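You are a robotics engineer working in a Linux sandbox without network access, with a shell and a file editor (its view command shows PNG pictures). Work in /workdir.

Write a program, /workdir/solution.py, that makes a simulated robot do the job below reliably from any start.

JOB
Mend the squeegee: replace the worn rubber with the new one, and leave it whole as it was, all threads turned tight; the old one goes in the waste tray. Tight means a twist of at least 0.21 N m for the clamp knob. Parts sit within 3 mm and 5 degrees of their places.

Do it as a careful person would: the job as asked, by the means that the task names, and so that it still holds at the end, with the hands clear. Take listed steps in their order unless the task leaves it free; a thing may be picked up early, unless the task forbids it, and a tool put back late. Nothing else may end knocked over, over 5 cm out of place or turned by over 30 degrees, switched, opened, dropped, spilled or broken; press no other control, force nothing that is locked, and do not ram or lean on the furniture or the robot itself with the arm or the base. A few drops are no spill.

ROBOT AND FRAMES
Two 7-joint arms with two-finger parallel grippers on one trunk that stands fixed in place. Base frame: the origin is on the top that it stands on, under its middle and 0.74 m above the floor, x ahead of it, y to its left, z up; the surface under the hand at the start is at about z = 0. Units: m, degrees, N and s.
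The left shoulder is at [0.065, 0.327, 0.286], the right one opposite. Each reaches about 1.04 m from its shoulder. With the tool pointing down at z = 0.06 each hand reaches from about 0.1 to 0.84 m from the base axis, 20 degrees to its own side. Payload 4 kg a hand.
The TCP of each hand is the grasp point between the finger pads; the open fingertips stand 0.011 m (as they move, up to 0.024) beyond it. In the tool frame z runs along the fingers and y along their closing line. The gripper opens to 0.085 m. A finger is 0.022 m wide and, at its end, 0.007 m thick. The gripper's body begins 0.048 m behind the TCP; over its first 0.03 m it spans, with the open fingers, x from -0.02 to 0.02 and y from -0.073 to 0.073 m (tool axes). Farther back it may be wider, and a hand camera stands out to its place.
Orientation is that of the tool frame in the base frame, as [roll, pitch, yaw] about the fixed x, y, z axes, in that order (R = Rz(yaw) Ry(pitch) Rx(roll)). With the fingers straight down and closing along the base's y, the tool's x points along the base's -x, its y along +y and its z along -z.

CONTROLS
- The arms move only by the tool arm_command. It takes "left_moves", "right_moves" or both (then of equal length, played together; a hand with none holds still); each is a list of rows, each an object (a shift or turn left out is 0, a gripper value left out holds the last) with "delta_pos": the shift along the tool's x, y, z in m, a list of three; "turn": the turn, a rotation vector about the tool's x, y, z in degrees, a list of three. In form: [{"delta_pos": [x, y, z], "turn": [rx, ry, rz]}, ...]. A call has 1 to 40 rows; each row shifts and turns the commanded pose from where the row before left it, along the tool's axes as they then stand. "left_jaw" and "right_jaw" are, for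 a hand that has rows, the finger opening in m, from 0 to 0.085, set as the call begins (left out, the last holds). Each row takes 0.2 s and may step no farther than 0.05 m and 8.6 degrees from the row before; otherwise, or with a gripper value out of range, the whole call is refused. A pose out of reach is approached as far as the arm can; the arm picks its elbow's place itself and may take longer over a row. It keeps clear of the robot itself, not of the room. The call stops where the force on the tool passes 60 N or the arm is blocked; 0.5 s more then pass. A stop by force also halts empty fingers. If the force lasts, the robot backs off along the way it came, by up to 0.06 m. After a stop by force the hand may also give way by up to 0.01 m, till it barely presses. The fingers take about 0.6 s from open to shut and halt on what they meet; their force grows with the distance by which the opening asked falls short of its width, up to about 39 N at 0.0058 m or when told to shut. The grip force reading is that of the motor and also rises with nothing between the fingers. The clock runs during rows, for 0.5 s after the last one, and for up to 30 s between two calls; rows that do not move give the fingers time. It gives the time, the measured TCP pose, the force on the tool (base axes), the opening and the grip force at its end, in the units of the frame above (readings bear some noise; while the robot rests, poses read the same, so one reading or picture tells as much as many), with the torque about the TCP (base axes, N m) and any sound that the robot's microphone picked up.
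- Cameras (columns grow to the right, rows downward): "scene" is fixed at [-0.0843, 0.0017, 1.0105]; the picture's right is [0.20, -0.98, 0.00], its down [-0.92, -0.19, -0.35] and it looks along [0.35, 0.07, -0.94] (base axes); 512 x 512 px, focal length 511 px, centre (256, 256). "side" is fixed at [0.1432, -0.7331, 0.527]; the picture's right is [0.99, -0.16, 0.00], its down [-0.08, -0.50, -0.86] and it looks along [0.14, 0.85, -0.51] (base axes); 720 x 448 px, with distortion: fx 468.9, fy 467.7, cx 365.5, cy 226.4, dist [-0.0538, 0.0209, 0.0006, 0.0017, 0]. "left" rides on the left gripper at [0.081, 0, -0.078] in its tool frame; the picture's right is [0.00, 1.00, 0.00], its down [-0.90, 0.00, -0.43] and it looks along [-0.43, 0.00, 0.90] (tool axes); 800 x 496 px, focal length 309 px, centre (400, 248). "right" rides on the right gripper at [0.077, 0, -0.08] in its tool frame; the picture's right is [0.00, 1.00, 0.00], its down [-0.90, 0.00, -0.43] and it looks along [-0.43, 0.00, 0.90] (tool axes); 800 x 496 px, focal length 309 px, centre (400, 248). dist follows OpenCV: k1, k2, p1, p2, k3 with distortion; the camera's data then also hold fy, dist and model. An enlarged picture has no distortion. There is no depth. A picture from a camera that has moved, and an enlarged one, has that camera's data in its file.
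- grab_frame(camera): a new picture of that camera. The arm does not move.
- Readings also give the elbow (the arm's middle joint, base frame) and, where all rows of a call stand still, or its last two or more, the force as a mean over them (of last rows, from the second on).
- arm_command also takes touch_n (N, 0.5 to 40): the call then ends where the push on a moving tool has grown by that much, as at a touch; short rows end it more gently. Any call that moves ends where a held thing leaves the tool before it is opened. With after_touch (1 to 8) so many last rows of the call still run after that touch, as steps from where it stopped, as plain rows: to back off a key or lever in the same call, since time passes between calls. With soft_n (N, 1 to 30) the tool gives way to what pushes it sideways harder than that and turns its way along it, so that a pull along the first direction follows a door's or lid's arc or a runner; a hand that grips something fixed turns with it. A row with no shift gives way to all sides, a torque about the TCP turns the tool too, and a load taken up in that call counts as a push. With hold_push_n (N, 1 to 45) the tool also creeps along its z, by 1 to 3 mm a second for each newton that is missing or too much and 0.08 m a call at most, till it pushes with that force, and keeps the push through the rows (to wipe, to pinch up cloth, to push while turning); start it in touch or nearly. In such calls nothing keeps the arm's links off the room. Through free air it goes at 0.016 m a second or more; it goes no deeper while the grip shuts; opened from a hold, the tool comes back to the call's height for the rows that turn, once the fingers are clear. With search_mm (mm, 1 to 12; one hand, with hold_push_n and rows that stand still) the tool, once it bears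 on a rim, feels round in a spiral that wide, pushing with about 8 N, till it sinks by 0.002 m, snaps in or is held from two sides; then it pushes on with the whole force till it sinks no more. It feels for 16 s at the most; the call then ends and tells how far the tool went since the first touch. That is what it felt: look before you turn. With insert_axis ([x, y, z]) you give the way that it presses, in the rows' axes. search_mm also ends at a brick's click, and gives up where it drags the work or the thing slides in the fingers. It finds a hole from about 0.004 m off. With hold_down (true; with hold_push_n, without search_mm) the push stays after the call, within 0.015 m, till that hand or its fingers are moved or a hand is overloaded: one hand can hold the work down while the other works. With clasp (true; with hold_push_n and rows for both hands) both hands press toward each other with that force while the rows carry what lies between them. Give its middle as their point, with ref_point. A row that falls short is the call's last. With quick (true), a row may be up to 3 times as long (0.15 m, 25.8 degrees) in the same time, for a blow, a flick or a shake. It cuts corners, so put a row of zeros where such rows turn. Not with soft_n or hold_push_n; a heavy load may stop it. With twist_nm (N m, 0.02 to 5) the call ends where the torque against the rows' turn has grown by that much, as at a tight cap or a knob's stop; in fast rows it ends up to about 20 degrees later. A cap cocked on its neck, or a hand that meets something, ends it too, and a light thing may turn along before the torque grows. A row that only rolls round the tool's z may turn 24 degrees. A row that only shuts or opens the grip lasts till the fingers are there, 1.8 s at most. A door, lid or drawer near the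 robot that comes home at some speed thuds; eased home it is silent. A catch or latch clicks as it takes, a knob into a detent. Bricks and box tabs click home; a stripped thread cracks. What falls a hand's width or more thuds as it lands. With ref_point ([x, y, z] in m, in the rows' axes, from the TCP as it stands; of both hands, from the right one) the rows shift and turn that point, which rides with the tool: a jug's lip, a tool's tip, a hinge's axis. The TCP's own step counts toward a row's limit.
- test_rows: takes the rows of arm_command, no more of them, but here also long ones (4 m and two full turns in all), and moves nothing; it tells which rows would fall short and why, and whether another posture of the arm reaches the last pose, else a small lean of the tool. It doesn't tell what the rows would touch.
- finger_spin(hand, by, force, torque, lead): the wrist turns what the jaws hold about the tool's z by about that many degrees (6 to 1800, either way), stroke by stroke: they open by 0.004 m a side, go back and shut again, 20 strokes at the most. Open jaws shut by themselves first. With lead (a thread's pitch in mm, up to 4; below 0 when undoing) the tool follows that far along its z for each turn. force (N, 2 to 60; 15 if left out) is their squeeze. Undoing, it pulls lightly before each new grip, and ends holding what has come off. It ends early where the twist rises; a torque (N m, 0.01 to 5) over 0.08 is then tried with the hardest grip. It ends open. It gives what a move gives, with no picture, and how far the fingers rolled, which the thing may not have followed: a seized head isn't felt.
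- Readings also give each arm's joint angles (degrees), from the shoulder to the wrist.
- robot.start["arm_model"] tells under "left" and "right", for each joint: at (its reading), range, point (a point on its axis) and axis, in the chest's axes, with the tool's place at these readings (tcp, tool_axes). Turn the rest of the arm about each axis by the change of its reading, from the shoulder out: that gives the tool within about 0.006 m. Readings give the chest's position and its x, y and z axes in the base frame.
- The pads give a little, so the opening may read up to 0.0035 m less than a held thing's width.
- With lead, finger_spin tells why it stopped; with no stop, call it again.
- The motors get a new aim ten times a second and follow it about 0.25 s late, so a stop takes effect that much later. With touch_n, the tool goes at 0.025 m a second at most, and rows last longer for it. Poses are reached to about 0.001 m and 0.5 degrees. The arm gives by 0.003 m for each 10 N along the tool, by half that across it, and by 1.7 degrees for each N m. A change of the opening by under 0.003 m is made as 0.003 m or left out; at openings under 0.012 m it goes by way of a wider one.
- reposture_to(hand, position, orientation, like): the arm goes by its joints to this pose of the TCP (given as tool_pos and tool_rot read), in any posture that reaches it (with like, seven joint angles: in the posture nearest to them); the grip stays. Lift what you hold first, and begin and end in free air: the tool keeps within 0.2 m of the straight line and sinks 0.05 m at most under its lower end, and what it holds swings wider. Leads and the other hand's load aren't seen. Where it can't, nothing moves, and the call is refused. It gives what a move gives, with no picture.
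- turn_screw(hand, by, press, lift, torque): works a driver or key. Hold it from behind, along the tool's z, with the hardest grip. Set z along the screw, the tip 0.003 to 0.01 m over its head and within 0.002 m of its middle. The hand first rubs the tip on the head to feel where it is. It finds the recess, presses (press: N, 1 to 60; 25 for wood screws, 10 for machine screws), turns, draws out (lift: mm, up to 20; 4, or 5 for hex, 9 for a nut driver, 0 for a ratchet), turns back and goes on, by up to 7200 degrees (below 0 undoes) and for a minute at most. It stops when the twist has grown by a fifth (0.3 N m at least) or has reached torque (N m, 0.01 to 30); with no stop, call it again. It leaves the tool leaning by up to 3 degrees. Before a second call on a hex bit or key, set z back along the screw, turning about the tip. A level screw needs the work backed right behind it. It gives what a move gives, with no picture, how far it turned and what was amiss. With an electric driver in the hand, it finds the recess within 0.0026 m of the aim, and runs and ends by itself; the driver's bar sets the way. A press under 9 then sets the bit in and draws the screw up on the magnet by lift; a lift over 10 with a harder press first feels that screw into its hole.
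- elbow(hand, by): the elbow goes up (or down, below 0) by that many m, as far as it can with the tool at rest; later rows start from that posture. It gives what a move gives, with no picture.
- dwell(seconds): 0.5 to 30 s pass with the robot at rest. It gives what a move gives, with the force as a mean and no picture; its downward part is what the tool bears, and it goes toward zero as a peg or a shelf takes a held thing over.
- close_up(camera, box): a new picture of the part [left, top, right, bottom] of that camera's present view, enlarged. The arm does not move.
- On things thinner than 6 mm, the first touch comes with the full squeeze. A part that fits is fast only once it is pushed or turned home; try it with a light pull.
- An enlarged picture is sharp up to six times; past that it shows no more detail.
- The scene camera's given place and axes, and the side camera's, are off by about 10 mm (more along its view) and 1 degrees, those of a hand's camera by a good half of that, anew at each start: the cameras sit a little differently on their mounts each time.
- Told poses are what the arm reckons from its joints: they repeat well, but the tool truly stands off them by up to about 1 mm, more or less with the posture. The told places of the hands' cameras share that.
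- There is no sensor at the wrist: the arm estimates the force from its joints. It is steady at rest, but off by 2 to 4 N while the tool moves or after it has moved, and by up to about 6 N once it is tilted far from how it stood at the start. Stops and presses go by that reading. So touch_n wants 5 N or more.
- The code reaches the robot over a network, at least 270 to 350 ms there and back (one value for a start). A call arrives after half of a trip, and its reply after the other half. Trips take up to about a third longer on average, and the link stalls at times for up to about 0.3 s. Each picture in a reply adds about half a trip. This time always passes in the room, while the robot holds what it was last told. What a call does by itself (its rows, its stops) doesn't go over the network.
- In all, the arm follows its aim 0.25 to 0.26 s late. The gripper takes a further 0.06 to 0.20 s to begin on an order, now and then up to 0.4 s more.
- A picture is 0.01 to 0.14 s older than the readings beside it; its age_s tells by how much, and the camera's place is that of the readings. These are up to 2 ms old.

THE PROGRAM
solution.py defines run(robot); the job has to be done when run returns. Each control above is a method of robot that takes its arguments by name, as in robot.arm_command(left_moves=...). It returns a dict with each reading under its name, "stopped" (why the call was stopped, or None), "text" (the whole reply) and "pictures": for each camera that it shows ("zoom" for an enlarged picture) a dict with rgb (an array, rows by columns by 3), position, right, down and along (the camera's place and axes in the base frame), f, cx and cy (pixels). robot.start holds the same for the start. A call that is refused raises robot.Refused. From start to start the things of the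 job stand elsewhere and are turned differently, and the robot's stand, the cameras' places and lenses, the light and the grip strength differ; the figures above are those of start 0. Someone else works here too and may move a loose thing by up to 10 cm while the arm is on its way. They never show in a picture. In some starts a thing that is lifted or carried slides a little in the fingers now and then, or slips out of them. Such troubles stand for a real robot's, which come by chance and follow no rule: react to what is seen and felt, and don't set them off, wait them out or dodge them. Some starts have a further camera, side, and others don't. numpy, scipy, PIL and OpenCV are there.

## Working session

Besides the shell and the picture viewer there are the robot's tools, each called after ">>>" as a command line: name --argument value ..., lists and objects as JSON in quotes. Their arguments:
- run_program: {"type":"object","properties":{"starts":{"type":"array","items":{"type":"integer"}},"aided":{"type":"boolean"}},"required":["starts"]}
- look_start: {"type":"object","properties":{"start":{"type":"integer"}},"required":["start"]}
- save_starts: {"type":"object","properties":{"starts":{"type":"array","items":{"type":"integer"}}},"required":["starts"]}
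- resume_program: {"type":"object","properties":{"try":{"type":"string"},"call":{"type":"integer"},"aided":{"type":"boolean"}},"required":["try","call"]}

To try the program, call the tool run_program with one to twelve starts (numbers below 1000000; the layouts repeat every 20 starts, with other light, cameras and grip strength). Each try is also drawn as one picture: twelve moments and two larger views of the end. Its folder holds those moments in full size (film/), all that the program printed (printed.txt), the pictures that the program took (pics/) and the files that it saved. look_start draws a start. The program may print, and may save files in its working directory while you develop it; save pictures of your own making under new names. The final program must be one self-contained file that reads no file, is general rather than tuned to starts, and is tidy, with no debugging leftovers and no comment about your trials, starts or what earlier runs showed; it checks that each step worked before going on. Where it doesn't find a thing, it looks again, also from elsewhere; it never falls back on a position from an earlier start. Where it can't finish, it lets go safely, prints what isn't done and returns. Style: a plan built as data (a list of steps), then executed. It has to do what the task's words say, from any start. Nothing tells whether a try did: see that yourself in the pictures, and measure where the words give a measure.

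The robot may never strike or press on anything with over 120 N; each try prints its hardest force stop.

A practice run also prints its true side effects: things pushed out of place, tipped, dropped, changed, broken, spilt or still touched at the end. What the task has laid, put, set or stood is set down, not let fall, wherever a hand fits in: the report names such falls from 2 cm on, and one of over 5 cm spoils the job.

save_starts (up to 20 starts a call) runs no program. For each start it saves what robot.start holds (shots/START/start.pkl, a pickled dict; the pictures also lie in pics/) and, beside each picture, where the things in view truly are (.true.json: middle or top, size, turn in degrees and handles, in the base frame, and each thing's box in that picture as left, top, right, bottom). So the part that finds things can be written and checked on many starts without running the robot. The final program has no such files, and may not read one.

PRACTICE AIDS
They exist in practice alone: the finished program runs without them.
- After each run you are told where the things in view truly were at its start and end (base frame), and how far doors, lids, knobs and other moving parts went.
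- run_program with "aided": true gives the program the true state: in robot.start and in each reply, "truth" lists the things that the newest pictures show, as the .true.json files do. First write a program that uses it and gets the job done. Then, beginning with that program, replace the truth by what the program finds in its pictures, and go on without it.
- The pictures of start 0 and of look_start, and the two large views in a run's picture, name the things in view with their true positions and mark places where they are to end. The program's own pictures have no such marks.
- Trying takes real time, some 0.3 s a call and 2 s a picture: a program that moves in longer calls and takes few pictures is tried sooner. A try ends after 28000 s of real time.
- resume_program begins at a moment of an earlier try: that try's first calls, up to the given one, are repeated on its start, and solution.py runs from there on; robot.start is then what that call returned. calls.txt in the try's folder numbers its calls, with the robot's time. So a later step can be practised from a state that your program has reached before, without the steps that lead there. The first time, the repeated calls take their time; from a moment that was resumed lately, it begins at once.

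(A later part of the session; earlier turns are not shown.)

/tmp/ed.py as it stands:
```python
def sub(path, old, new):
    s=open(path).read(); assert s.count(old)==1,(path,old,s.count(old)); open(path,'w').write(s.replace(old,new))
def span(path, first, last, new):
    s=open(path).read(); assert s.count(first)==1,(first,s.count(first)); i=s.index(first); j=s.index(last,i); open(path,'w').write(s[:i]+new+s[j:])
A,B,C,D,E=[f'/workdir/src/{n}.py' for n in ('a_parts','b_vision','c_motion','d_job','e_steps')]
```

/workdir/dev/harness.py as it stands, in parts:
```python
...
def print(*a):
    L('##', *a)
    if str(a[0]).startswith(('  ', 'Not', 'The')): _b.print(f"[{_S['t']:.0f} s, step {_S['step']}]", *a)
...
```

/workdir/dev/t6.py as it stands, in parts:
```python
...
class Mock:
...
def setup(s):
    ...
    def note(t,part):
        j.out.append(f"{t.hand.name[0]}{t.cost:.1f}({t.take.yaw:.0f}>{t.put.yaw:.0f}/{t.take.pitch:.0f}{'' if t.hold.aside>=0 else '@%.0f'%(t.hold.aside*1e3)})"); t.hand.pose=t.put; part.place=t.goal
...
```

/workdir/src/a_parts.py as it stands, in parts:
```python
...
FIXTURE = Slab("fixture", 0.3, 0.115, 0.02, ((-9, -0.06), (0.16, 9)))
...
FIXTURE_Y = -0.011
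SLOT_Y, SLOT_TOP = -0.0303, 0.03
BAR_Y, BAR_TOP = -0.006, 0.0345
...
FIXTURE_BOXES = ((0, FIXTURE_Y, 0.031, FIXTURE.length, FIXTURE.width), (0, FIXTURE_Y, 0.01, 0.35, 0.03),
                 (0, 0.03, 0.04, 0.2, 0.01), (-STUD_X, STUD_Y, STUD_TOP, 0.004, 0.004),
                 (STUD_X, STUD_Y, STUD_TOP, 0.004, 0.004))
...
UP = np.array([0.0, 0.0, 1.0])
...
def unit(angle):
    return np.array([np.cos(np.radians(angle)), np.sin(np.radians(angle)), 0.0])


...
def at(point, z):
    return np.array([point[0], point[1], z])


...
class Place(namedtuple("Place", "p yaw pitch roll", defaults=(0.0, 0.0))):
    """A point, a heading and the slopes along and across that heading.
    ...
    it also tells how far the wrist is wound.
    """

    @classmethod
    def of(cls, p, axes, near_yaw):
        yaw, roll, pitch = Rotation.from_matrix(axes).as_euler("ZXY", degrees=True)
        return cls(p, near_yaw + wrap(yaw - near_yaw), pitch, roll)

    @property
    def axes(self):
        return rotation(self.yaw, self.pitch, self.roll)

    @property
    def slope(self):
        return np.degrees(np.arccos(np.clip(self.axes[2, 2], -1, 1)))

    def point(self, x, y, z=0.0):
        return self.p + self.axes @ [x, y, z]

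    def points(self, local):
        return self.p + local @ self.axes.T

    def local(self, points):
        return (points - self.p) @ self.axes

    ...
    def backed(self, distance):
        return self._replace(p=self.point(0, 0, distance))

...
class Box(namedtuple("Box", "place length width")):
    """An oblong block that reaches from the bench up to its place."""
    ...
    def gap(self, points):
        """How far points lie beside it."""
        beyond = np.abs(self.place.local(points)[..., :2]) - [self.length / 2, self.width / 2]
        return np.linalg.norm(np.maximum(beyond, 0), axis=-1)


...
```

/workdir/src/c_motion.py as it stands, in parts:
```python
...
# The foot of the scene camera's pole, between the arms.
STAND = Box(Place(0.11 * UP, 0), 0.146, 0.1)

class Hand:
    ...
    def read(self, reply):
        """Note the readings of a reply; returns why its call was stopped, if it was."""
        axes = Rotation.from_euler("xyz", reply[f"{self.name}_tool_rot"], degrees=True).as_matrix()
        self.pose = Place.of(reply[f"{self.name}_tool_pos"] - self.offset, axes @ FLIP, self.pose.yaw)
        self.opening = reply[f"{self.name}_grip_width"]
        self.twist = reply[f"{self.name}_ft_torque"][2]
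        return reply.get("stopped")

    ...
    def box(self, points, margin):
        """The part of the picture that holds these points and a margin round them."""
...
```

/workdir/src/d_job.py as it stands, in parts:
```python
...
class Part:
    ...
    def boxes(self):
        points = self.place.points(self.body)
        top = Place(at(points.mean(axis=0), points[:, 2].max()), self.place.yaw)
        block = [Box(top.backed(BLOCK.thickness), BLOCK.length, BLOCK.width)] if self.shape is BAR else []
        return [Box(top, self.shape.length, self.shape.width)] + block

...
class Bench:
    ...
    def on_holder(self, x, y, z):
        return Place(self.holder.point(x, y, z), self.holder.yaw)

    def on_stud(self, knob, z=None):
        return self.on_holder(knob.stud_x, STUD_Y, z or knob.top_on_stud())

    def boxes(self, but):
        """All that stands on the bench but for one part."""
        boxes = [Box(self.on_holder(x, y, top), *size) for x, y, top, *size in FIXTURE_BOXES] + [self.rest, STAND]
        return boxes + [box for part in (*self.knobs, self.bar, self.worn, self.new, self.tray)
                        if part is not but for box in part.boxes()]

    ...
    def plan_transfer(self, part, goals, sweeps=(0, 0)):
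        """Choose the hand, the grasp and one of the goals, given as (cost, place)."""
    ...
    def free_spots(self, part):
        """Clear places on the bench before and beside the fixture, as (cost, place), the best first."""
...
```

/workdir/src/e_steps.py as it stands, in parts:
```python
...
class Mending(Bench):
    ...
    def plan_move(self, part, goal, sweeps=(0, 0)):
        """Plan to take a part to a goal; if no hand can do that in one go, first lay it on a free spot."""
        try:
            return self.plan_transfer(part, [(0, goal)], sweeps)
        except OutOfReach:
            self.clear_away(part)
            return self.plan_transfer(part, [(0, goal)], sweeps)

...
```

```bash
cd /workdir; diff dev/src_v1/d_job.py src/d_job.py | head -400
```

```text
3c3
< # ------------------------------------------------------------------------------------ the job
---
> # ------------------------------------------------------------------------------------ handling
5,8c5,6
< HOVER, SET_DOWN, CARRY_BOTTOM, LOOK_Z = 0.055, 0.024, 0.062, 0.18
< TILTS = (0, 10, 20, 28, 35)
< NUDGES = ((0, 0), (0, 0), (1, 0), (-1, 0), (0, 1), (0, -1))
< ATTEMPTS = 8
---
> HOVER, LOOK_Z, CLEARANCE = 0.055, 0.18, 0.01
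> NUDGES = 0.0015 * np.array([(0, 0), (0, 0), (1, 0), (-1, 0), (0, 1), (0, -1)])
10c8,10
< Transfer = namedtuple("Transfer", "cost hand take put goal")
---
> # A way to hold a part: the tool's tilt as it takes it and as it puts it down, and how far off its middle.
> Hold = namedtuple("Hold", "cost tilt last_tilt aside")
> Transfer = namedtuple("Transfer", "cost hand hold take put goal")
14c14
<     """A loose thing, where it was last seen and, while it is held, where it sits in the tool."""
---
>     """A loose slab: where it was last seen and, while it is held, where it sits in the tool.
16,39c16,112
<     def __init__(self, name, shape, grip=None):
<         self.name, self.shape, self.grip = name, shape, grip
<         self.place = None
<         self.in_tool = None
< 
<     def grasp(self, place, yaw, tilt=0.0):
<         """The tool's pose that holds this part at a place."""
<         lean = np.radians(tilt)
<         rise = fingertip(self.grip.width) * np.cos(lean) + 0.011 * abs(np.sin(lean)) - self.grip.depth
<         return Pose(place.p - self.grip.aside * unit(yaw) + rise * UP, yaw, tilt)
< 
<     def fix_in(self, hand, place):
<         self.place = place
<         self.in_tool = (place.p - hand.pose.p) @ hand.axes, hand.axes.T @ place.axes[:, 0]
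< 
<     def follow(self, hand):
<         """Bring the place of a held part up to date with its hand."""
<         length = hand.axes @ self.in_tool[1]
<         self.place = Place(hand.pose.p + hand.axes @ self.in_tool[0], heading(length), -np.degrees(np.arcsin(length[2])))
< 
<     def lies_at(self, goal, distance, height=0.0025):
<         turn = 0 if self.shape is KNOB else wrap(self.place.yaw - goal.yaw, 360 if self.shape is BAR else 180)
<         return (apart(self.place.p, goal.p) < distance and abs(self.place.p[2] - goal.p[2]) < height
<                 and abs(turn) < 3 and abs(self.place.pitch) < 1.5)
---
>     It is askew unless it is known to lie flat, with its top at one of its usual levels.
>     """
> 
>     def __init__(self, shape, grip=None, seats=()):
>         self.name, self.shape, self.grip, self.seats = shape.name, shape, grip, seats
>         self.place = self.in_tool = None
>         self.askew = False
>         self.body = np.array(list(product(np.linspace(-0.5, 0.5, int(shape.length / 0.012) + 2) * shape.length,
>                                           np.linspace(-0.5, 0.5, 5) * shape.width, (0, -shape.thickness))))
> 
>     def levels(self):
>         return self.shape.thickness, *self.seats
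> 
>     def level_of(self, place):
>         """The usual level at which it lies flat if it is at this place, or None."""
>         level = min(self.levels(), key=lambda level: abs(level - place.p[2]))
>         highest = place.points(self.body)[:, 2].max()
>         return level if level - 0.006 < place.p[2] and highest < level + 0.0035 + self.shape.fray / 2 else None
> 
>     def boxes(self):
>         points = self.place.points(self.body)
>         top = Place(at(points.mean(axis=0), points[:, 2].max()), self.place.yaw)
>         block = [Box(top.backed(BLOCK.thickness), BLOCK.length, BLOCK.width)] if self.shape is BAR else []
>         return [Box(top, self.shape.length, self.shape.width)] + block
> 
>     def holds(self, on_bench):
>         """The ways to hold it. Away from the fixture, a rubber may also be taken towards one end."""
>         asides = (self.grip.aside, -0.035, -0.07) if on_bench and self.shape is not BAR else (self.grip.aside,)
>         return [Hold(tilt / 9 + 2 * rank, tilt, tilt, aside) for tilt in (0, 10, 20, 28, 35) for rank, aside in enumerate(asides)]
> 
>     def yaws(self, place, hold):
>         return wrap(place.yaw, 180) + np.arange(-360, 361, 180)
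> 
>     def grasp(self, place, yaw, hold):
>         """The tool's pose that takes it at a place."""
>         place, lean = place.headed(yaw), np.radians(hold.tilt)
>         rise = fingertip(self.grip.width) * np.cos(lean) + 0.011 * np.sin(lean) - self.grip.depth
>         return place._replace(p=place.point(-hold.aside, 0, rise), pitch=place.pitch + hold.tilt)
> 
>     def tips(self, opening):
>         """The outer corners of the fingertips, in the tool's frame."""
>         half = opening / 2 + 0.007
>         return np.array(list(product((-0.011, 0.011), (-half, half), (-fingertip(self.grip.width),))))
> 
>     def aim(self, pose, goal):
>         """The tool's pose, near this one, that brings it to a goal as it sits in the fingers."""
>         return goal.headed(pose.yaw + self.in_tool.yaw).carrying(self.in_tool.inverse())
> 
>     def is_in(self, hand):
>         return abs(hand.opening - self.grip.width) < 0.005
> 
>     def lies_at(self, goal):
>         turn = wrap(self.place.yaw - goal.yaw, 360 if self.shape is BAR else 180)
>         return not self.askew and np.linalg.norm(self.place.p - goal.p) < 0.003 and abs(turn) < 3
> 
> 
> class Knob(Part):
>     """A clamp knob. If it has tumbled, its pitch tells how far: 90 is on its side and 180 on its head."""
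> 
>     def __init__(self, name, stud_x):
>         super().__init__(KNOB, KNOB_GRIP)
>         self.name, self.stud_x = name, stud_x
>         self.wound = THREAD_ANGLE
> 
>     def top_on_stud(self):
>         return np.interp(self.wound, (0, THREAD_ANGLE), (KNOB_LOOSE_TOP, KNOB_TOP))
> 
>     def wind(self, angle):
>         self.wound = np.clip(self.wound + angle, 0, THREAD_ANGLE)
>         self.place = Place(at(self.place.p, self.top_on_stud()), 0.0)
> 
>     def levels(self):
>         return KNOB.thickness, self.top_on_stud()
> 
>     def holds(self, on_bench):
>         """A tumbled knob is rolled over on its way, by a quarter turn at most."""
>         if not self.place.pitch:
>             return [Hold(tilt / 6, tilt, tilt, 0.0) for tilt in ((0, 20, 35) if on_bench else (0,))]
>         roll = min(self.place.pitch, 90)
>         tilts = [(tilt, min(tilt + roll, 65)) for tilt in (-25, -15, -5)]
>         return [Hold((roll - high + low) / 7 - low / 15, *pair, 0.0) for low, high in tilts for pair in ((low, high), (high, low))]
> 
>     def yaws(self, place, hold):
>         if place.pitch % 180:
>             return wrap(place.yaw + 180 * (hold.last_tilt > hold.tilt)) + np.arange(-360, 361, 360)
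>         return np.arange(-400, 401, 20)
> 
>     def grasp(self, place, yaw, hold):
>         yaw = place.headed(yaw).yaw if place.pitch % 180 else yaw
>         beyond = 0.003 if hold.tilt else self.grip.depth - KNOB_HEAD / 2
>         return Place(place.point(0, 0, -KNOB_HEAD / 2), yaw, hold.tilt).backed(fingertip(self.grip.width) - beyond)
> 
>     def aim(self, pose, goal):
>         return pose.shifted(goal.point(0, 0, -KNOB_HEAD / 2) - pose.carrying(self.in_tool).point(0, 0, -KNOB_HEAD / 2))
> 
>     def lies_at(self, goal):
>         return not self.askew and np.linalg.norm(self.place.p - goal.p) < 0.0045
48c121,122
<         self.hands, self.working, self.held = [], None, None
---
>         self.hands, self.hand, self.held = [], None, None
>         self.chosen, self.setbacks = None, []
51,55c125,129
<         self.knobs = [Part("first knob", KNOB, KNOB_GRIP), Part("second knob", KNOB, KNOB_GRIP)]
<         self.bar = Part(BAR.name, BAR, BAR_GRIP)
<         self.worn = Part(WORN_RUBBER.name, WORN_RUBBER, RUBBER_GRIP)
<         self.new = Part(NEW_RUBBER.name, NEW_RUBBER, RUBBER_GRIP)
<         self.tray = Part(TRAY.name, TRAY)
---
>         self.knobs = [Knob("first knob", -STUD_X), Knob("second knob", STUD_X)]
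>         self.bar = Part(BAR, BAR_GRIP, [BAR_TOP])
>         self.worn = Part(WORN_RUBBER, RUBBER_GRIP, [SLOT_TOP, TRAY_FLOOR + WORN_RUBBER.thickness])
>         self.new = Part(NEW_RUBBER, RUBBER_GRIP, [SLOT_TOP, REST.thickness + NEW_RUBBER.thickness])
>         self.tray = Part(TRAY)
60,61c134,141
<     def on_stud(self, knob, z):
<         return self.on_holder((2 * self.knobs.index(knob) - 1) * STUD_X, STUD_Y, z)
---
>     def on_stud(self, knob, z=None):
>         return self.on_holder(knob.stud_x, STUD_Y, z or knob.top_on_stud())
> 
>     def boxes(self, but):
>         """All that stands on the bench but for one part."""
>         boxes = [Box(self.on_holder(x, y, top), *size) for x, y, top, *size in FIXTURE_BOXES] + [self.rest, STAND]
>         return boxes + [box for part in (*self.knobs, self.bar, self.worn, self.new, self.tray)
>                         if part is not but for box in part.boxes()]
63,64c143,144
<     def on_fixture(self, part):
<         return self.on_holder(0, FIXTURE_Y, 0).gap(part.place.p, FIXTURE.length, FIXTURE.width) == 0
---
>     def on_fixture(self, place):
>         return Box(self.on_holder(0, FIXTURE_Y, 0), FIXTURE.length, FIXTURE.width).gap(place.p) == 0
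66c146
<     # Taking turns
---
>     # Choosing
70,72c150,152
<         if self.working:
<             self.working.retire(self.working.side * 75)
<         self.working = None
---
>         if self.hand:
>             self.hand.retire(self.hand.side * 75)
>         self.hand = None
75c155
<         if hand is not self.working:
---
>         if hand is not self.hand:
77c157
<         self.working = hand
---
>         self.hand = hand
79,82c159,167
<     def choose(self, transfers, poses):
<         """The easiest transfer whose poses its arm confirms."""
<         ranked = sorted((t for t in transfers if np.isfinite(t.cost)),
<                         key=lambda t: t.cost + 1.5 * (t.hand is not self.working))
---
>     def effort(self, transfer):
>         """What a transfer costs, with a change of hands and with its likeness to those that went wrong."""
>         likeness = sum(max(1 - transfer.take.angle_to(other.take) / 70, 0) for other in self.setbacks
>                        if other.hand is transfer.hand and apart(other.take.p, transfer.take.p) < 0.025)
>         return transfer.cost + 1.5 * (transfer.hand is not self.hand) + 2 * likeness
> 
>     def choose(self, transfers, sweeps=(0, 0)):
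>         """Take up the easiest transfer whose poses its arm confirms; a sweep is a stroke at one of them."""
>         ranked = sorted((t for t in transfers if np.isfinite(t.cost)), key=self.effort)
85,99c170,194
<             for transfer in [t for t in ranked if t.hand is hand][:40]:
<                 if hand.can_reach(poses(transfer)):
<                     return transfer
<         raise Trouble("no hand reaches there")
< 
<     def stances(self, hand, part, place, tilt, sweep=0):
<         """The grasps of a part at a place with their costs; a sweep is a stroke that must follow."""
<         period = 15 if sweep else part.grip.period
<         for yaw in wrap(place.yaw, period) + np.arange(-360, 361, period):
<             pose = part.grasp(place, yaw, tilt)
<             cost = max(hand.strain(pose), hand.strain(pose.turned(sweep)), hand.strain(pose.shifted(0.1 * UP)))
<             if sweep:
<                 cost += (wrap(yaw + sweep / 2 - self.holder.yaw - 90) / 90) ** 2
<             if np.isfinite(cost):
<                 yield cost + tilt / 20, pose
---
>             options = [t for t in ranked if t.hand is hand]
>             while options:
>                 take, put = options[0].take, options[0].put
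>                 taking = [take.backed(HOVER), take, take.turned(sweeps[0])]
>                 putting = [taking[-1].raised(TRAVEL_Z), put.raised(TRAVEL_Z), put, put.turned(sweeps[1]), put.backed(HOVER)]
>                 if hand.can_reach(*taking, *putting):
>                     self.chosen = options[0]
>                     return self.chosen
>                 bad = put if hand.can_reach(*taking) else take
>                 options = [t for t in options if t.take is not bad and t.put is not bad]
>         if not self.held:
>             self.retire()
>         raise OutOfReach("no hand reaches there")
> 
>     def intrusion(self, pose):
>         """How far the hand reaches in behind the fixture, towards the leaflet that stands there."""
>         x, y, z = self.holder.local(pose.points(GRIPPER)).T
>         return np.max(y[(np.abs(x) < 0.2) & (z < 0.28)] - 0.085, initial=0)
> 
>     def crowding(self, part, pose, boxes):
>         """How near a grasp comes to other things."""
>         if headroom(pose.points(GRIPPER), boxes, 0.008).min() < 0.004:
>             return np.inf
>         cramped = headroom(pose.points(part.tips(part.grip.opening)), boxes, 0.003).min() < 0
>         return (self.intrusion(pose) / 0.01) ** 2 + 6 * cramped
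101c196,207
<     def plan_transfer(self, part, goals, sweeps=(0, 0), hands=None):
---
>     def stances(self, hand, part, place, hold, sweep=0):
>         """The grasps of a part at a place, as (cost, pose)."""
>         found, boxes = [], self.boxes(part)
>         for yaw in part.yaws(place, hold):
>             pose = part.grasp(place, yaw, hold)
>             poses = [pose.turned(angle) for angle in {0, sweep / 2, sweep}]
>             strain = max(hand.strain(each) for each in poses + [pose.shifted(0.1 * UP)])
>             if np.isfinite(strain):
>                 found.append((strain + max(self.crowding(part, each, boxes) for each in poses), pose))
>         return found
> 
>     def plan_transfer(self, part, goals, sweeps=(0, 0)):
104,107c210,215
<         for hand, tilt in product(hands or self.hands, (0,) if part.shape is KNOB else TILTS):
<             takes = list(self.stances(hand, part, part.place, tilt, sweeps[0]))
<             for goal_cost, goal in goals:
<                 for (first, take), (second, put) in product(takes, self.stances(hand, part, goal, tilt, sweeps[1])):
---
>         on_bench = not any(self.on_fixture(place) for place in [part.place] + [goal for _, goal in goals])
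>         for hand, hold in product(self.hands, part.holds(on_bench)):
>             takes = self.stances(hand, part, part.place, hold, sweeps[0])
>             for goal_cost, goal in goals if takes else ():
>                 puts = self.stances(hand, part, goal, hold._replace(tilt=hold.last_tilt), sweeps[1])
>                 for (first, take), (second, put) in product(takes, puts):
110,112c218,220
<                         way = abs(turn) / 60 + abs(take.yaw - hand.pose.yaw) / 400
<                         transfers.append(Transfer(goal_cost + first + second + way, hand, take, put, goal))
<         return self.choose(transfers, lambda t: [t.take, t.take.turned(sweeps[0]), t.put, t.put.turned(sweeps[1])])
---
>                         way = hold.cost + abs(turn) / 60 + abs(take.yaw - hand.pose.yaw) / 400
>                         transfers.append(Transfer(goal_cost + first + second + way, hand, hold, take, put, goal))
>         return self.choose(transfers, sweeps)
115,131c223,238
<         """Clear places on the bench before the fixture, as (cost, place), the best first."""
<         taken = [(self.on_holder(0, FIXTURE_Y, 0), FIXTURE.length, FIXTURE.width),
<                  (self.rest, NEW_RUBBER.length, REST_WIDTH), (self.tray.place, TRAY.length, TRAY.width)]
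<         feet = [at(hand.shoulder, 0) for hand in self.both]
<         ground = np.vstack([place.corners(*size) for place, *size in taken] + feet)
<         taken += [(Place(foot, 0), 0.14, 0.14) for foot in feet] + [(Place(np.zeros(3), 0), 0.13, 0.1)]
<         taken += [(other.place, other.shape.length, other.shape.width)
<                   for other in [*self.knobs, self.bar, self.worn, self.new] if other is not part]
<         if part.shape is KNOB and self.on_fixture(self.bar):
<             taken += [(spot, BAR.length, BAR.width) for _, spot in self.free_spots(self.bar)[:1]]
< 
<         centres = lattice(self.on_holder(0, -0.16, 0), 0.3, 0.15, 0.01).reshape(-1, 3)
<         outline = lattice(Place(np.zeros(3), self.holder.yaw), part.shape.length / 2, part.shape.width / 2, 0.011)
<         points = centres[:, None] + outline.reshape(-1, 3)
<         room = np.min([place.gap(points, *size).min(axis=1) for place, *size in taken], axis=0)
<         planes = ConvexHull(ground[:, :2]).equations
<         inside = (centres[:, :2] @ planes[:, :2].T + planes[:, 2]).max(axis=1) < 0
---
>         """Clear places on the bench before and beside the fixture, as (cost, place), the best first."""
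>         taken, feet = self.boxes(part), [at(hand.shoulder, 0) for hand in self.both]
>         # The bench is known to lie between the things that stand on it, and behind them under the leaflet.
>         corners = np.vstack([box.corners for box in taken if box is not STAND])
>         ground = ConvexHull(np.vstack([corners, corners + 0.1 * self.holder.axes[:, 1], *feet])[:, :2]).equations
>         taken += [Box(Place(foot, 0), 0.14, 0.14) for foot in feet]
>         if part.shape is KNOB and self.on_fixture(self.bar.place):
>             # Leave the bar its spot and the rubbers their ways.
>             taken += [Box(spot, BAR.length, BAR.width) for _, spot in self.free_spots(self.bar)[:1]]
>             slot = self.holder.point(0, SLOT_Y)
>             taken += [Box(Place((slot + end) / 2, heading(end - slot)), apart(slot, end), NEW_RUBBER.width)
>                       for end in (self.tray.place.p, self.new.place.p)]
> 
>         centres = lattice(self.on_holder(0, -0.15, 0), 0.42, 0.19, 0.01).reshape(-1, 3)
>         points = centres[:, None] + Place(np.zeros(3), self.holder.yaw).points(part.body[::2])
>         room = np.min([box.gap(points).min(axis=1) for box in taken], axis=0)
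136,138c243,246
<         costs = (np.linalg.norm(centres - self.holder.p, axis=1) / 0.1 + 3 * clutter
<                  + (np.maximum(0.045 - room, 0) / 0.02) ** 2 + (np.maximum(0.17 - elbow_room, 0) / 0.03) ** 2)
<         costs[~inside | (room < (0.022 if part.shape is KNOB else 0.012))] = np.inf
---
>         costs = (np.linalg.norm(centres - self.holder.p, axis=1) / 0.15 + np.linalg.norm(centres - part.place.p, axis=1) / 0.15
>                  + 3 * clutter + (np.maximum(0.04 - room, 0) / 0.02) ** 2 + (np.maximum(0.17 - elbow_room, 0) / 0.03) ** 2)
>         costs[(centres[:, :2] @ ground[:, :2].T + ground[:, 2]).max(axis=1) > 0] = np.inf
>         costs[room < (0.022 if part.shape is KNOB else 0.012)] = np.inf
141c249
<         while np.isfinite(costs.min()) and len(spots) < 6:
---
>         while np.isfinite(costs.min()) and len(spots) < 5:
149,150c257,270
<     def scene_view(self):
<         return View(self.robot.grab_frame(camera="scene")["pictures"]["scene"])
---
>     def look_at_scene(self):
>         self.scene = View(self.robot.grab_frame(camera="scene")["pictures"]["scene"])
>         return self.scene
> 
>     def stations(self, point, z):
>         """Bring a hand over a point, facing one way after another, and yield it each time."""
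>         for hand in sorted(self.hands, key=lambda hand: hand is not self.hand):
>             poses = [Place(at(point, z), self.holder.yaw + turn) for turn in range(-450, 451, 90)]
>             for pose in sorted(poses, key=lambda pose: abs(pose.yaw - hand.pose.yaw)):
>                 if hand.strain(pose) < 5 and self.intrusion(pose) < 0.01:
>                     self.use(hand)
>                     if hand.can_reach(pose):
>                         hand.travel(pose, 0.085)
>                         yield hand
153,182c273,310
<         """Views from over a point, of the whole scene and from over the fixture, with their errors."""
<         for point in (near, None, self.holder.point(0, -0.1)):
<             if point is None:
<                 self.retire()
<                 self.scene = self.scene_view()
<                 yield self.scene, self.scene_error
<                 continue
<             for hand in sorted(self.hands, key=lambda hand: hand is not self.working):
<                 poses = [Pose(at(point, 0.22), self.holder.yaw + turn) for turn in range(-450, 451, 90)]
<                 for pose in sorted(poses, key=lambda pose: abs(pose.yaw - hand.pose.yaw)):
<                     if hand.strain(pose) < 2 and self.holder.local(pose.p)[1] < 0.03:
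<                         self.use(hand)
<                         if hand.can_reach([pose]):
<                             hand.travel(pose, jaw=0.085)
<                             yield hand.look(), np.zeros(3)
< 
<     def search(self, part, level=None):
<         """Find a part roughly, looking from one place after another."""
<         last = part.place.p if part.place else self.holder.point(0, 0, level)
<         for view, error in self.wide_views(last if part.place else None):
<             if part.shape is KNOB:
<                 rings = [ring for z in (KNOB.thickness, 0.05) for ring in find_rings(view, at(last, z), 0.16)]
<                 found = [Place(ring, part.place.yaw) for ring in rings if not self.is_other_knob(part, ring, 0.025)]
<             else:
<                 found = rough_slabs(view, part.shape, last[2])
<             found = [place for place in found if apart(place.p, last) < (0.25 if part.place else 0.6)]
<             if found:
<                 place = min(found, key=lambda place: apart(place.p, last))
<                 part.place = Place(place.p - error, place.yaw)
<                 return
---
>         """Views from over a point, of the whole scene and from before the fixture."""
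>         yield from (hand.look() for hand in islice(self.stations(near, 0.22), 3))
>         self.retire()
>         yield self.look_at_scene()
>         yield from (hand.look() for hand in self.stations(self.holder.point(0, -0.1), 0.22))
> 
>     def leads(self, part, view, last, reach):
>         """The rough places near its last one at which a wide view may show a part, the likeliest first."""
>         if part.shape is KNOB:
>             near = at(last.p, KNOB.thickness)
```

```bash
cd /workdir/dev; cat > /tmp/e1.py <<'EOF'
exec(open('/tmp/ed.py').read())
sub(C,'''STAND = Box(Place(0.11 * UP, 0), 0.146, 0.1)''','''STAND = Box(Place(0.11 * UP, 0), 0.146, 0.056), Box(Place(0.11 * UP, 0), 0.09, 0.09)''')
sub(D,'''for x, y, top, *size in FIXTURE_BOXES] + [self.rest, STAND]''','''for x, y, top, *size in FIXTURE_BOXES] + [self.rest, *STAND]''')
sub(D,'''for box in taken if box is not STAND])''','''for box in taken if box.place.p[:2].any()])''')
sub(D,'''(np.maximum(0.17 - elbow_room, 0) / 0.03) ** 2)
''','''(np.maximum(0.17 - elbow_room, 0) / 0.03) ** 2
                 + 3 * (self.holder.local(centres)[:, 1] > -0.04))
''')
EOF
python3 /tmp/e1.py; python3 t6.py
```

```text
0 r3.2(-120>0/0) r4.3(-120>0/0) r2.5(-90>-90/0) l12.4(90>100/0) r10.2(-66>-90/20) r0.0(-90>-90/0) r0.2(0>0/0) r0.0(0>-120/0) r0.3(0>0/0) r0.0(0>-120/0) 1.7
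1 r2.6(-120>0/0) r3.7(-120>20/0) r2.1(-90>-90/0) r12.3(-90>-109/0) r7.5(-113>-90/10) r0.0(-90>-90/0) r0.2(0>0/0) r0.0(0>-120/0) r0.7(20>0/0) r0.0(0>-120/0) 1.7
2 r3.2(-120>0/0) r3.9(-120>0/0) r2.1(-90>-90/0) r12.1(-90>-85/0) r6.5(-112>-90/0) r0.0(-90>-90/0) r0.2(0>0/0) r0.0(0>-120/0) r1.5(0>0/0) r0.0(0>-120/0) 1.7
3 r2.7(-120>0/0) r3.3(-120>0/0) r2.1(-90>-90/0) l12.4(90>84/0) l7.9(101>90/10) l0.2(90>90/0) r0.2(0>0/0) r0.0(0>-120/0) r0.3(0>0/0) r0.0(0>-120/0) 1.6
4 r2.6(-120>0/0) r4.5(-120>0/0) r2.1(-90>-90/0) r15.0(-90>-58/20) l6.8(126>90/0) l0.0(90>90/0) l0.3(120>120/0) l0.0(120>0/0) l0.3(120>120/0) l0.0(120>0/0) 1.8
5 r2.6(-120>0/0) r3.7(-120>20/0) r2.1(-90>-90/0) l13.7(90>71/10) l7.6(68>90/10) l0.0(90>90/0) r0.2(0>0/0) r0.0(0>-120/0) r0.7(20>0/0) r0.0(0>-120/0) 1.9
6 r3.0(-120>0/0) r2.9(-120>0/0) r2.1(-90>-90/0) l12.7(90>63/0) l8.9(61>90/20) l0.0(90>90/0) r0.2(0>0/0) r0.0(0>-120/0) r0.3(0>0/0) r0.0(0>-120/0) 1.8
7 r5.8(-260>-140/0) r8.3(-260>-140/0) r2.1(-180>-180/0) r19.8(-180>-203/35) r6.2(-170>-180/0) r0.0(-180>-180/0) r2.8(-140>-140/0) r3.4(-140>-220/0) r4.0(-140>-140/0) r7.7(-140>-240/0) 1.6
8 r2.7(-120>0/0) r3.3(-120>0/0) r2.5(-90>-90/0) l12.6(90>109/0) l8.5(65>90/10) l0.0(90>90/0) r0.2(0>0/0) r0.0(0>-120/0) r0.3(0>0/0) r0.0(0>-120/0) 1.8
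9 r3.3(-120>0/0) r3.7(-120>20/0) r2.1(-90>-90/0) l12.4(90>101/0) r6.3(-104>-90/0) r0.0(-90>-90/0) r0.2(0>0/0) r0.0(0>-120/0) r0.7(20>0/0) r0.0(0>-120/0) 1.8
10 r2.6(-120>0/0) r3.9(-120>0/0) r2.1(-90>-90/0) l15.1(90>89/0) r6.3(-82>-90/0) r0.0(-90>-90/0) r0.2(0>0/0) r0.0(0>-120/0) r0.3(0>0/0) r0.0(0>-120/0) 1.6
11 r3.0(-120>0/0) l2.9(0>120/0) l1.9(90>90/0) r12.4(-90>-78/0) r6.2(-99>-90/0) r0.0(-90>-90/0) r0.2(0>0/0) r0.0(0>-120/0) l0.1(120>120/0) l0.0(120>0/0) 1.6
12 r2.6(-120>0/0) l3.2(0>120/0) l1.9(90>90/0) l14.9(90>93/20) l6.7(53>90/0) l0.0(90>90/0) l0.1(120>120/0) l0.0(120>0/0) l0.3(120>120/0) l0.0(120>0/0) 1.5
13 r4.4(-120>-20/0) l4.3(0>140/0) l2.5(90>90/0) l13.5(90>79/10) r8.8(-96>-90/0) l0.0(90>90/0) l0.8(80>100/0) l0.1(120>0/0) l0.7(140>120/0) l0.0(120>0/0) 1.4
14 r2.8(-120>0/0) r4.2(-120>0/0) l4.8(90>90/0) l13.1(90>91/10) r6.4(-80>-90/0) l0.8(90>90/0) r0.2(0>0/0) r0.0(0>-120/0) r0.5(0>0/0) r0.4(0>-120/0) 1.3
15 r2.9(-120>0/0) l2.9(0>120/0) l1.9(90>90/0) r12.8(-90>-57/0) r6.4(-70>-90/0) r0.0(-90>-90/0) r0.2(0>0/0) r0.0(0>-120/0) l0.1(120>120/0) l0.0(120>0/0) 1.4
16 l3.3(0>120/0) l3.0(0>120/0) r2.2(-90>-90/0) r14.0(-90>-122/0) VIA r15.1(-92>-90/35@-70) r8.2(-90>-90/10) r0.0(-90>-90/0) r0.8(20>20/0) r0.0(20>-100/0) l0.0(120>120/0) l0.0(120>0/0) 1.7
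17 r2.6(-120>0/0) r4.0(-120>0/0) r2.1(-90>-90/0) l14.4(90>96/10) r6.2(-77>-90/0) r0.0(-90>-90/0) r0.2(0>0/0) r0.0(0>-120/0) r0.3(0>0/0) r0.0(0>-120/0) 1.5
18 r2.6(-120>0/0) l2.9(0>120/0) l1.9(90>90/0) r12.8(-90>-58/0) r7.2(-86>-90/10) r0.0(-90>-90/0) r0.2(0>0/0) r0.0(0>-120/0) l0.1(120>120/0) l0.0(120>0/0) 1.6
19 r3.2(-120>0/0) r4.1(-120>-20/0) r2.0(-90>-90/0) l12.6(90>109/0) l6.8(61>90/0) l0.0(90>90/0) r0.2(0>0/0) r0.0(0>-120/0) r0.7(-20>0/0) r0.2(0>-120/0) 1.7
```

View /tmp/a.png

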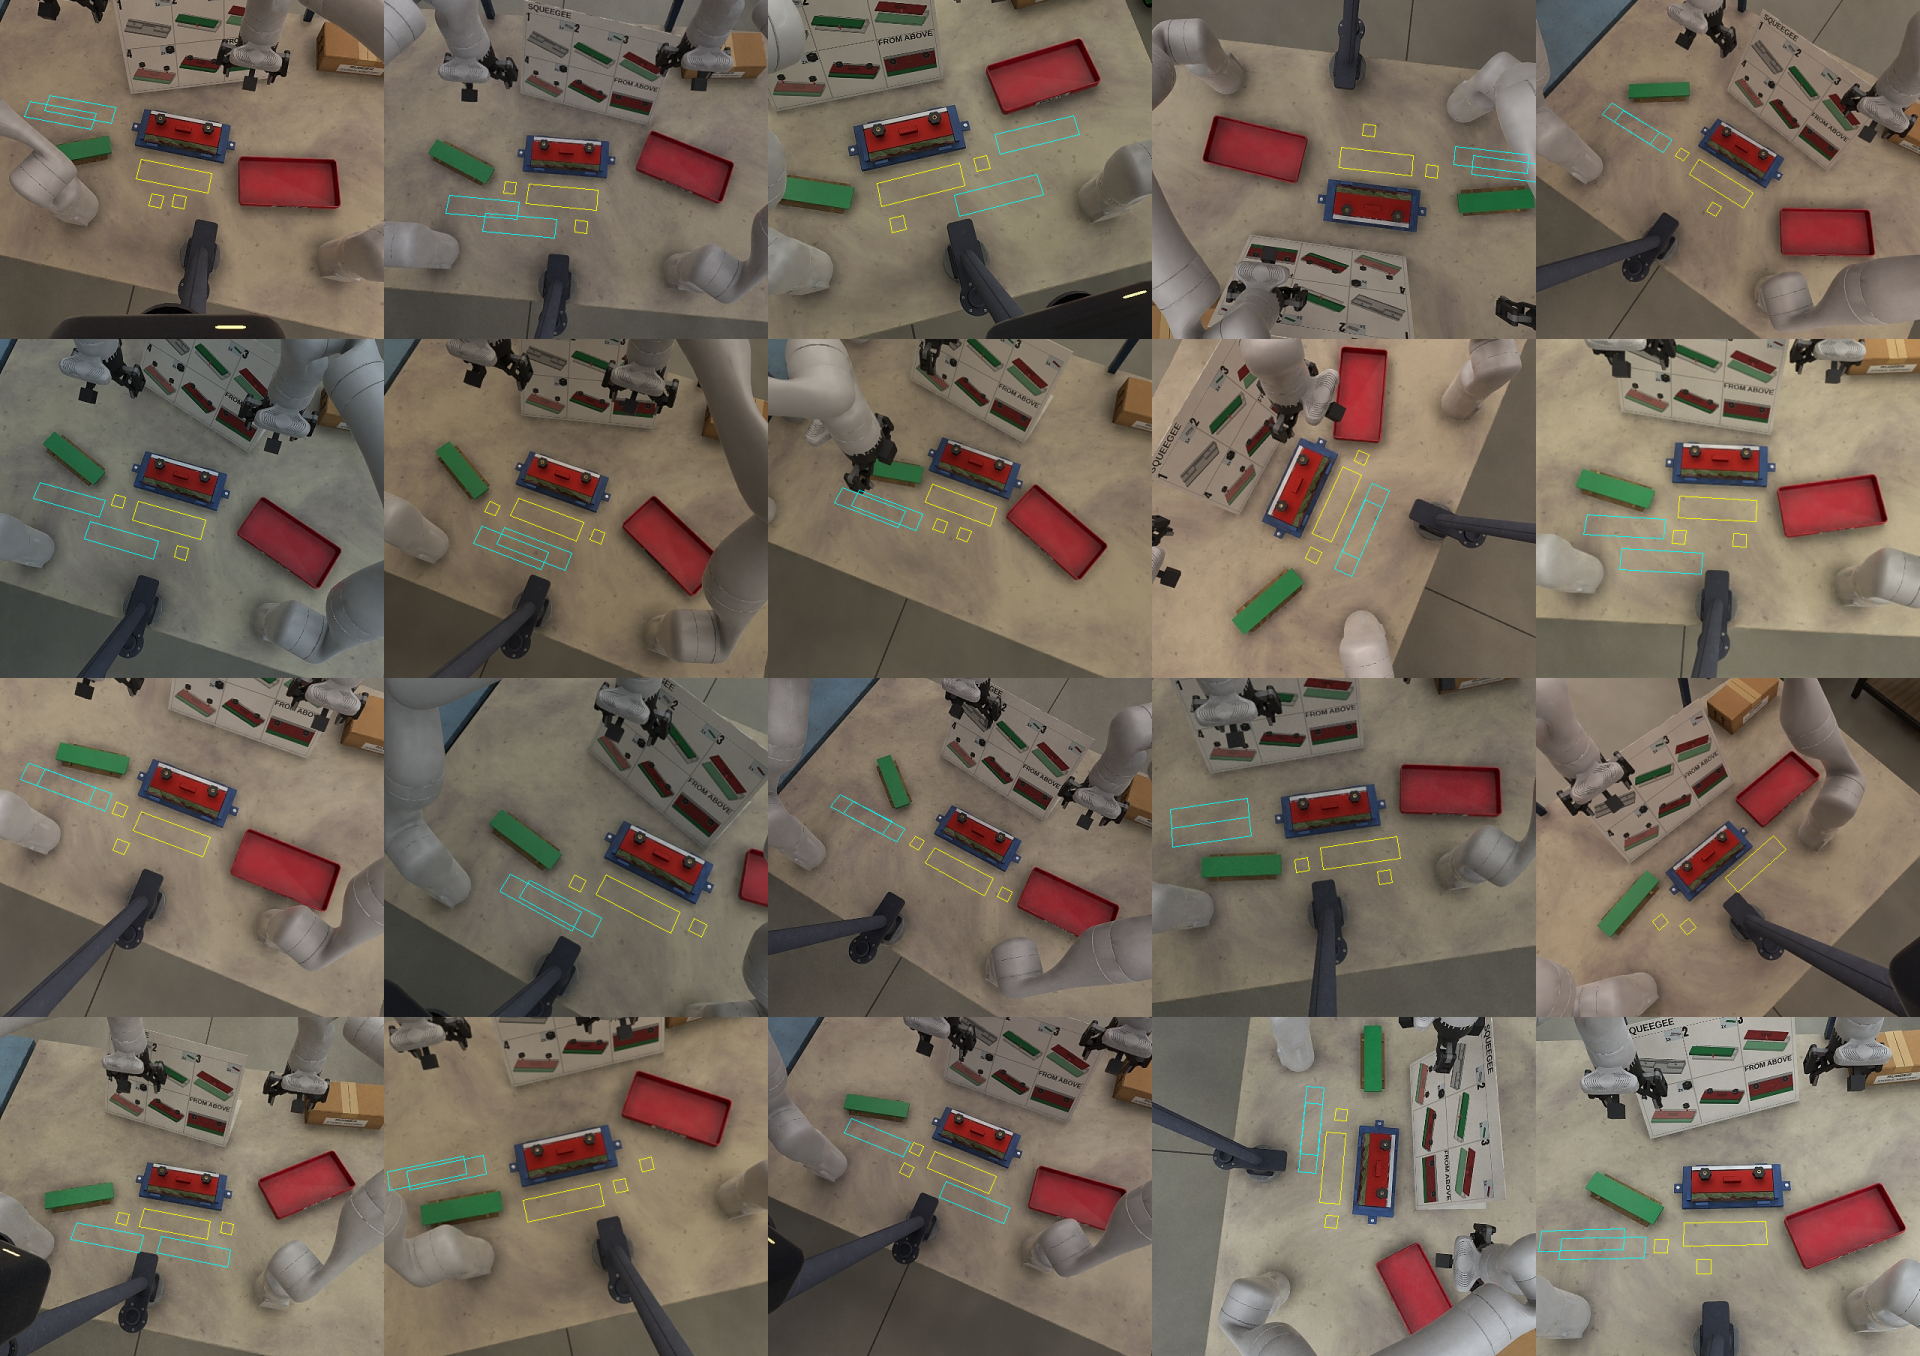

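```bash
cd /workdir/dev; cat > /tmp/e1.py <<'EOF'
exec(open('/tmp/ed.py').read())
sub(D,'''    def on_fixture(self, place):
        return Box(self.on_holder(0, FIXTURE_Y, 0), FIXTURE.length, FIXTURE.width).gap(place.p) == 0
''','''    @property
    def fixture(self):
        return Box(self.on_holder(0, FIXTURE_Y, 0), FIXTURE.length, FIXTURE.width)

    def on_fixture(self, place):
        return self.fixture.gap(place.p) == 0
''')
sub(D,'''for box in taken if box.place.p[:2].any()])''','''for box in (self.fixture, self.rest, *self.tray.boxes())])''')
EOF
python3 /tmp/e1.py
cat > t18.py <<'EOF'
from t6 import *
import copy
from multiprocessing import Pool
def one(s):
    rng=np.random.default_rng(s); j,d=setup(s); note=j.note; res=[]
    for part,sw in ((j.knobs[0],(120,0)),(j.knobs[1],(120,0)),(j.bar,(0,0))):
        t=j.plan_transfer(part,j.free_spots(part),sw); note(t,part); part.wound=0
    note(j.plan_move(j.worn,j.tray.place.backed(-.016)),j.worn)
    def trial(part,goal,sw,n,turn):
        home=part.place; bad=via=tot=0; worst=[]
        while tot<n:
            part.place=Place(at(home.p+rng.uniform(.03,.1)*unit(rng.uniform(0,360)),part.shape.thickness),home.yaw+rng.uniform(-turn,turn))
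            pts=part.place.points(part.body); obst=j.boxes(part)+[Box(Place(at(h.shoulder,0),0),.13,.13) for h in j.both]
            if min(b.gap(pts).min() for b in obst)<.004:
                if rng.random()<.002: tot+=1
                continue
            tot+=1; j.out=[]; p=part.place
            try: t=j.plan_move(part,goal,sw); via+='VIA' in j.out
            except Trouble: bad+=1; worst.append((np.round(p.p[:2]*1e3).tolist(),round(p.yaw)))
        part.place=home; res.append(f'{part.name}: via {via} bad {bad} {worst}')
        note(j.plan_move(part,goal,sw),part)
    trial(j.new,j.on_holder(0,SLOT_Y,SLOT_TOP),(0,0),10,25)
    trial(j.bar,j.on_holder(0,BAR_Y,BAR_TOP),(0,0),20,25)
    for k in j.knobs: trial(k,j.on_stud(k),(0,-120),20,0)
    return s,res
if __name__=='__main__':
    for s,r in Pool(4).imap(one,range(20)): print(s,*r,sep=' | ')
EOF
nproc; time python3 t18.py
```

```text
2
0 | new rubber: via 0 bad 0 [] | clamp bar: via 0 bad 0 [] | first knob: via 1 bad 0 [] | second knob: via 0 bad 0 []
1 | new rubber: via 0 bad 0 [] | clamp bar: via 0 bad 0 [] | first knob: via 0 bad 0 [] | second knob: via 0 bad 0 []
2 | new rubber: via 0 bad 0 [] | clamp bar: via 0 bad 3 [([119.0, 5.0], -93), ([150.0, -4.0], -97), ([109.0, 2.0], -89)] | first knob: via 0 bad 0 [] | second knob: via 0 bad 0 []
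3 | new rubber: via 0 bad 0 [] | clamp bar: via 0 bad 0 [] | first knob: via 3 bad 0 [] | second knob: via 0 bad 0 []
4 | new rubber: via 0 bad 0 [] | clamp bar: via 0 bad 0 [] | first knob: via 0 bad 0 [] | second knob: via 0 bad 0 []
5 | new rubber: via 0 bad 0 [] | clamp bar: via 0 bad 0 [] | first knob: via 0 bad 0 [] | second knob: via 0 bad 0 []
6 | new rubber: via 0 bad 0 [] | clamp bar: via 0 bad 2 [([142.0, 59.0], -78), ([142.0, 58.0], -77)] | first knob: via 2 bad 0 [] | second knob: via 0 bad 0 []
7 | new rubber: via 0 bad 0 [] | clamp bar: via 0 bad 0 [] | first knob: via 0 bad 0 [] | second knob: via 0 bad 0 []
8 | new rubber: via 0 bad 0 [] | clamp bar: via 0 bad 0 [] | first knob: via 0 bad 0 [] | second knob: via 0 bad 0 []
9 | new rubber: via 2 bad 0 [] | clamp bar: via 0 bad 0 [] | first knob: via 0 bad 0 [] | second knob: via 0 bad 0 []
10 | new rubber: via 0 bad 0 [] | clamp bar: via 0 bad 3 [([144.0, -8.0], -86), ([124.0, -1.0], -86), ([117.0, -39.0], -105)] | first knob: via 0 bad 0 [] | second knob: via 2 bad 0 []
11 | new rubber: via 1 bad 0 [] | clamp bar: via 0 bad 0 [] | first knob: via 0 bad 0 [] | second knob: via 0 bad 0 []
12 | new rubber: via 0 bad 0 [] | clamp bar: via 0 bad 0 [] | first knob: via 0 bad 0 [] | second knob: via 1 bad 0 []
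13 | new rubber: via 0 bad 0 [] | clamp bar: via 0 bad 0 [] | first knob: via 0 bad 0 [] | second knob: via 3 bad 0 []
14 | new rubber: via 0 bad 0 [] | clamp bar: via 0 bad 0 [] | first knob: via 1 bad 0 [] | second knob: via 2 bad 0 []
15 | new rubber: via 0 bad 0 [] | clamp bar: via 0 bad 3 [([151.0, -15.0], -83), ([124.0, -44.0], -92), ([128.0, -22.0], -97)] | first knob: via 0 bad 0 [] | second knob: via 0 bad 0 []
16 | new rubber: via 0 bad 0 [] | clamp bar: via 0 bad 3 [([113.0, 76.0], -73), ([98.0, 89.0], -68), ([100.0, 56.0], -68)] | first knob: via 0 bad 0 [] | second knob: via 0 bad 0 []
17 | new rubber: via 0 bad 0 [] | clamp bar: via 0 bad 1 [([144.0, -25.0], -101)] | first knob: via 0 bad 0 [] | second knob: via 0 bad 0 []
18 | new rubber: via 2 bad 0 [] | clamp bar: via 0 bad 8 [([112.0, 11.0], -74), ([125.0, -45.0], -99), ([117.0, 65.0], -68), ([114.0, 24.0], -69), ([146.0, 46.0], -80), ([143.0, -35.0], -106), ([118.0, -28.0], -88), ([135.0, 15.0], -85)] | first knob: via 0 bad 0 [] | second knob: via 0 bad 0 []
19 | new rubber: via 0 bad 0 [] | clamp bar: via 0 bad 0 [] | first knob: via 0 bad 0 [] | second knob: via 0 bad 0 []
real	0m50.504s
user	1m30.507s
sys	0m6.392s
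```

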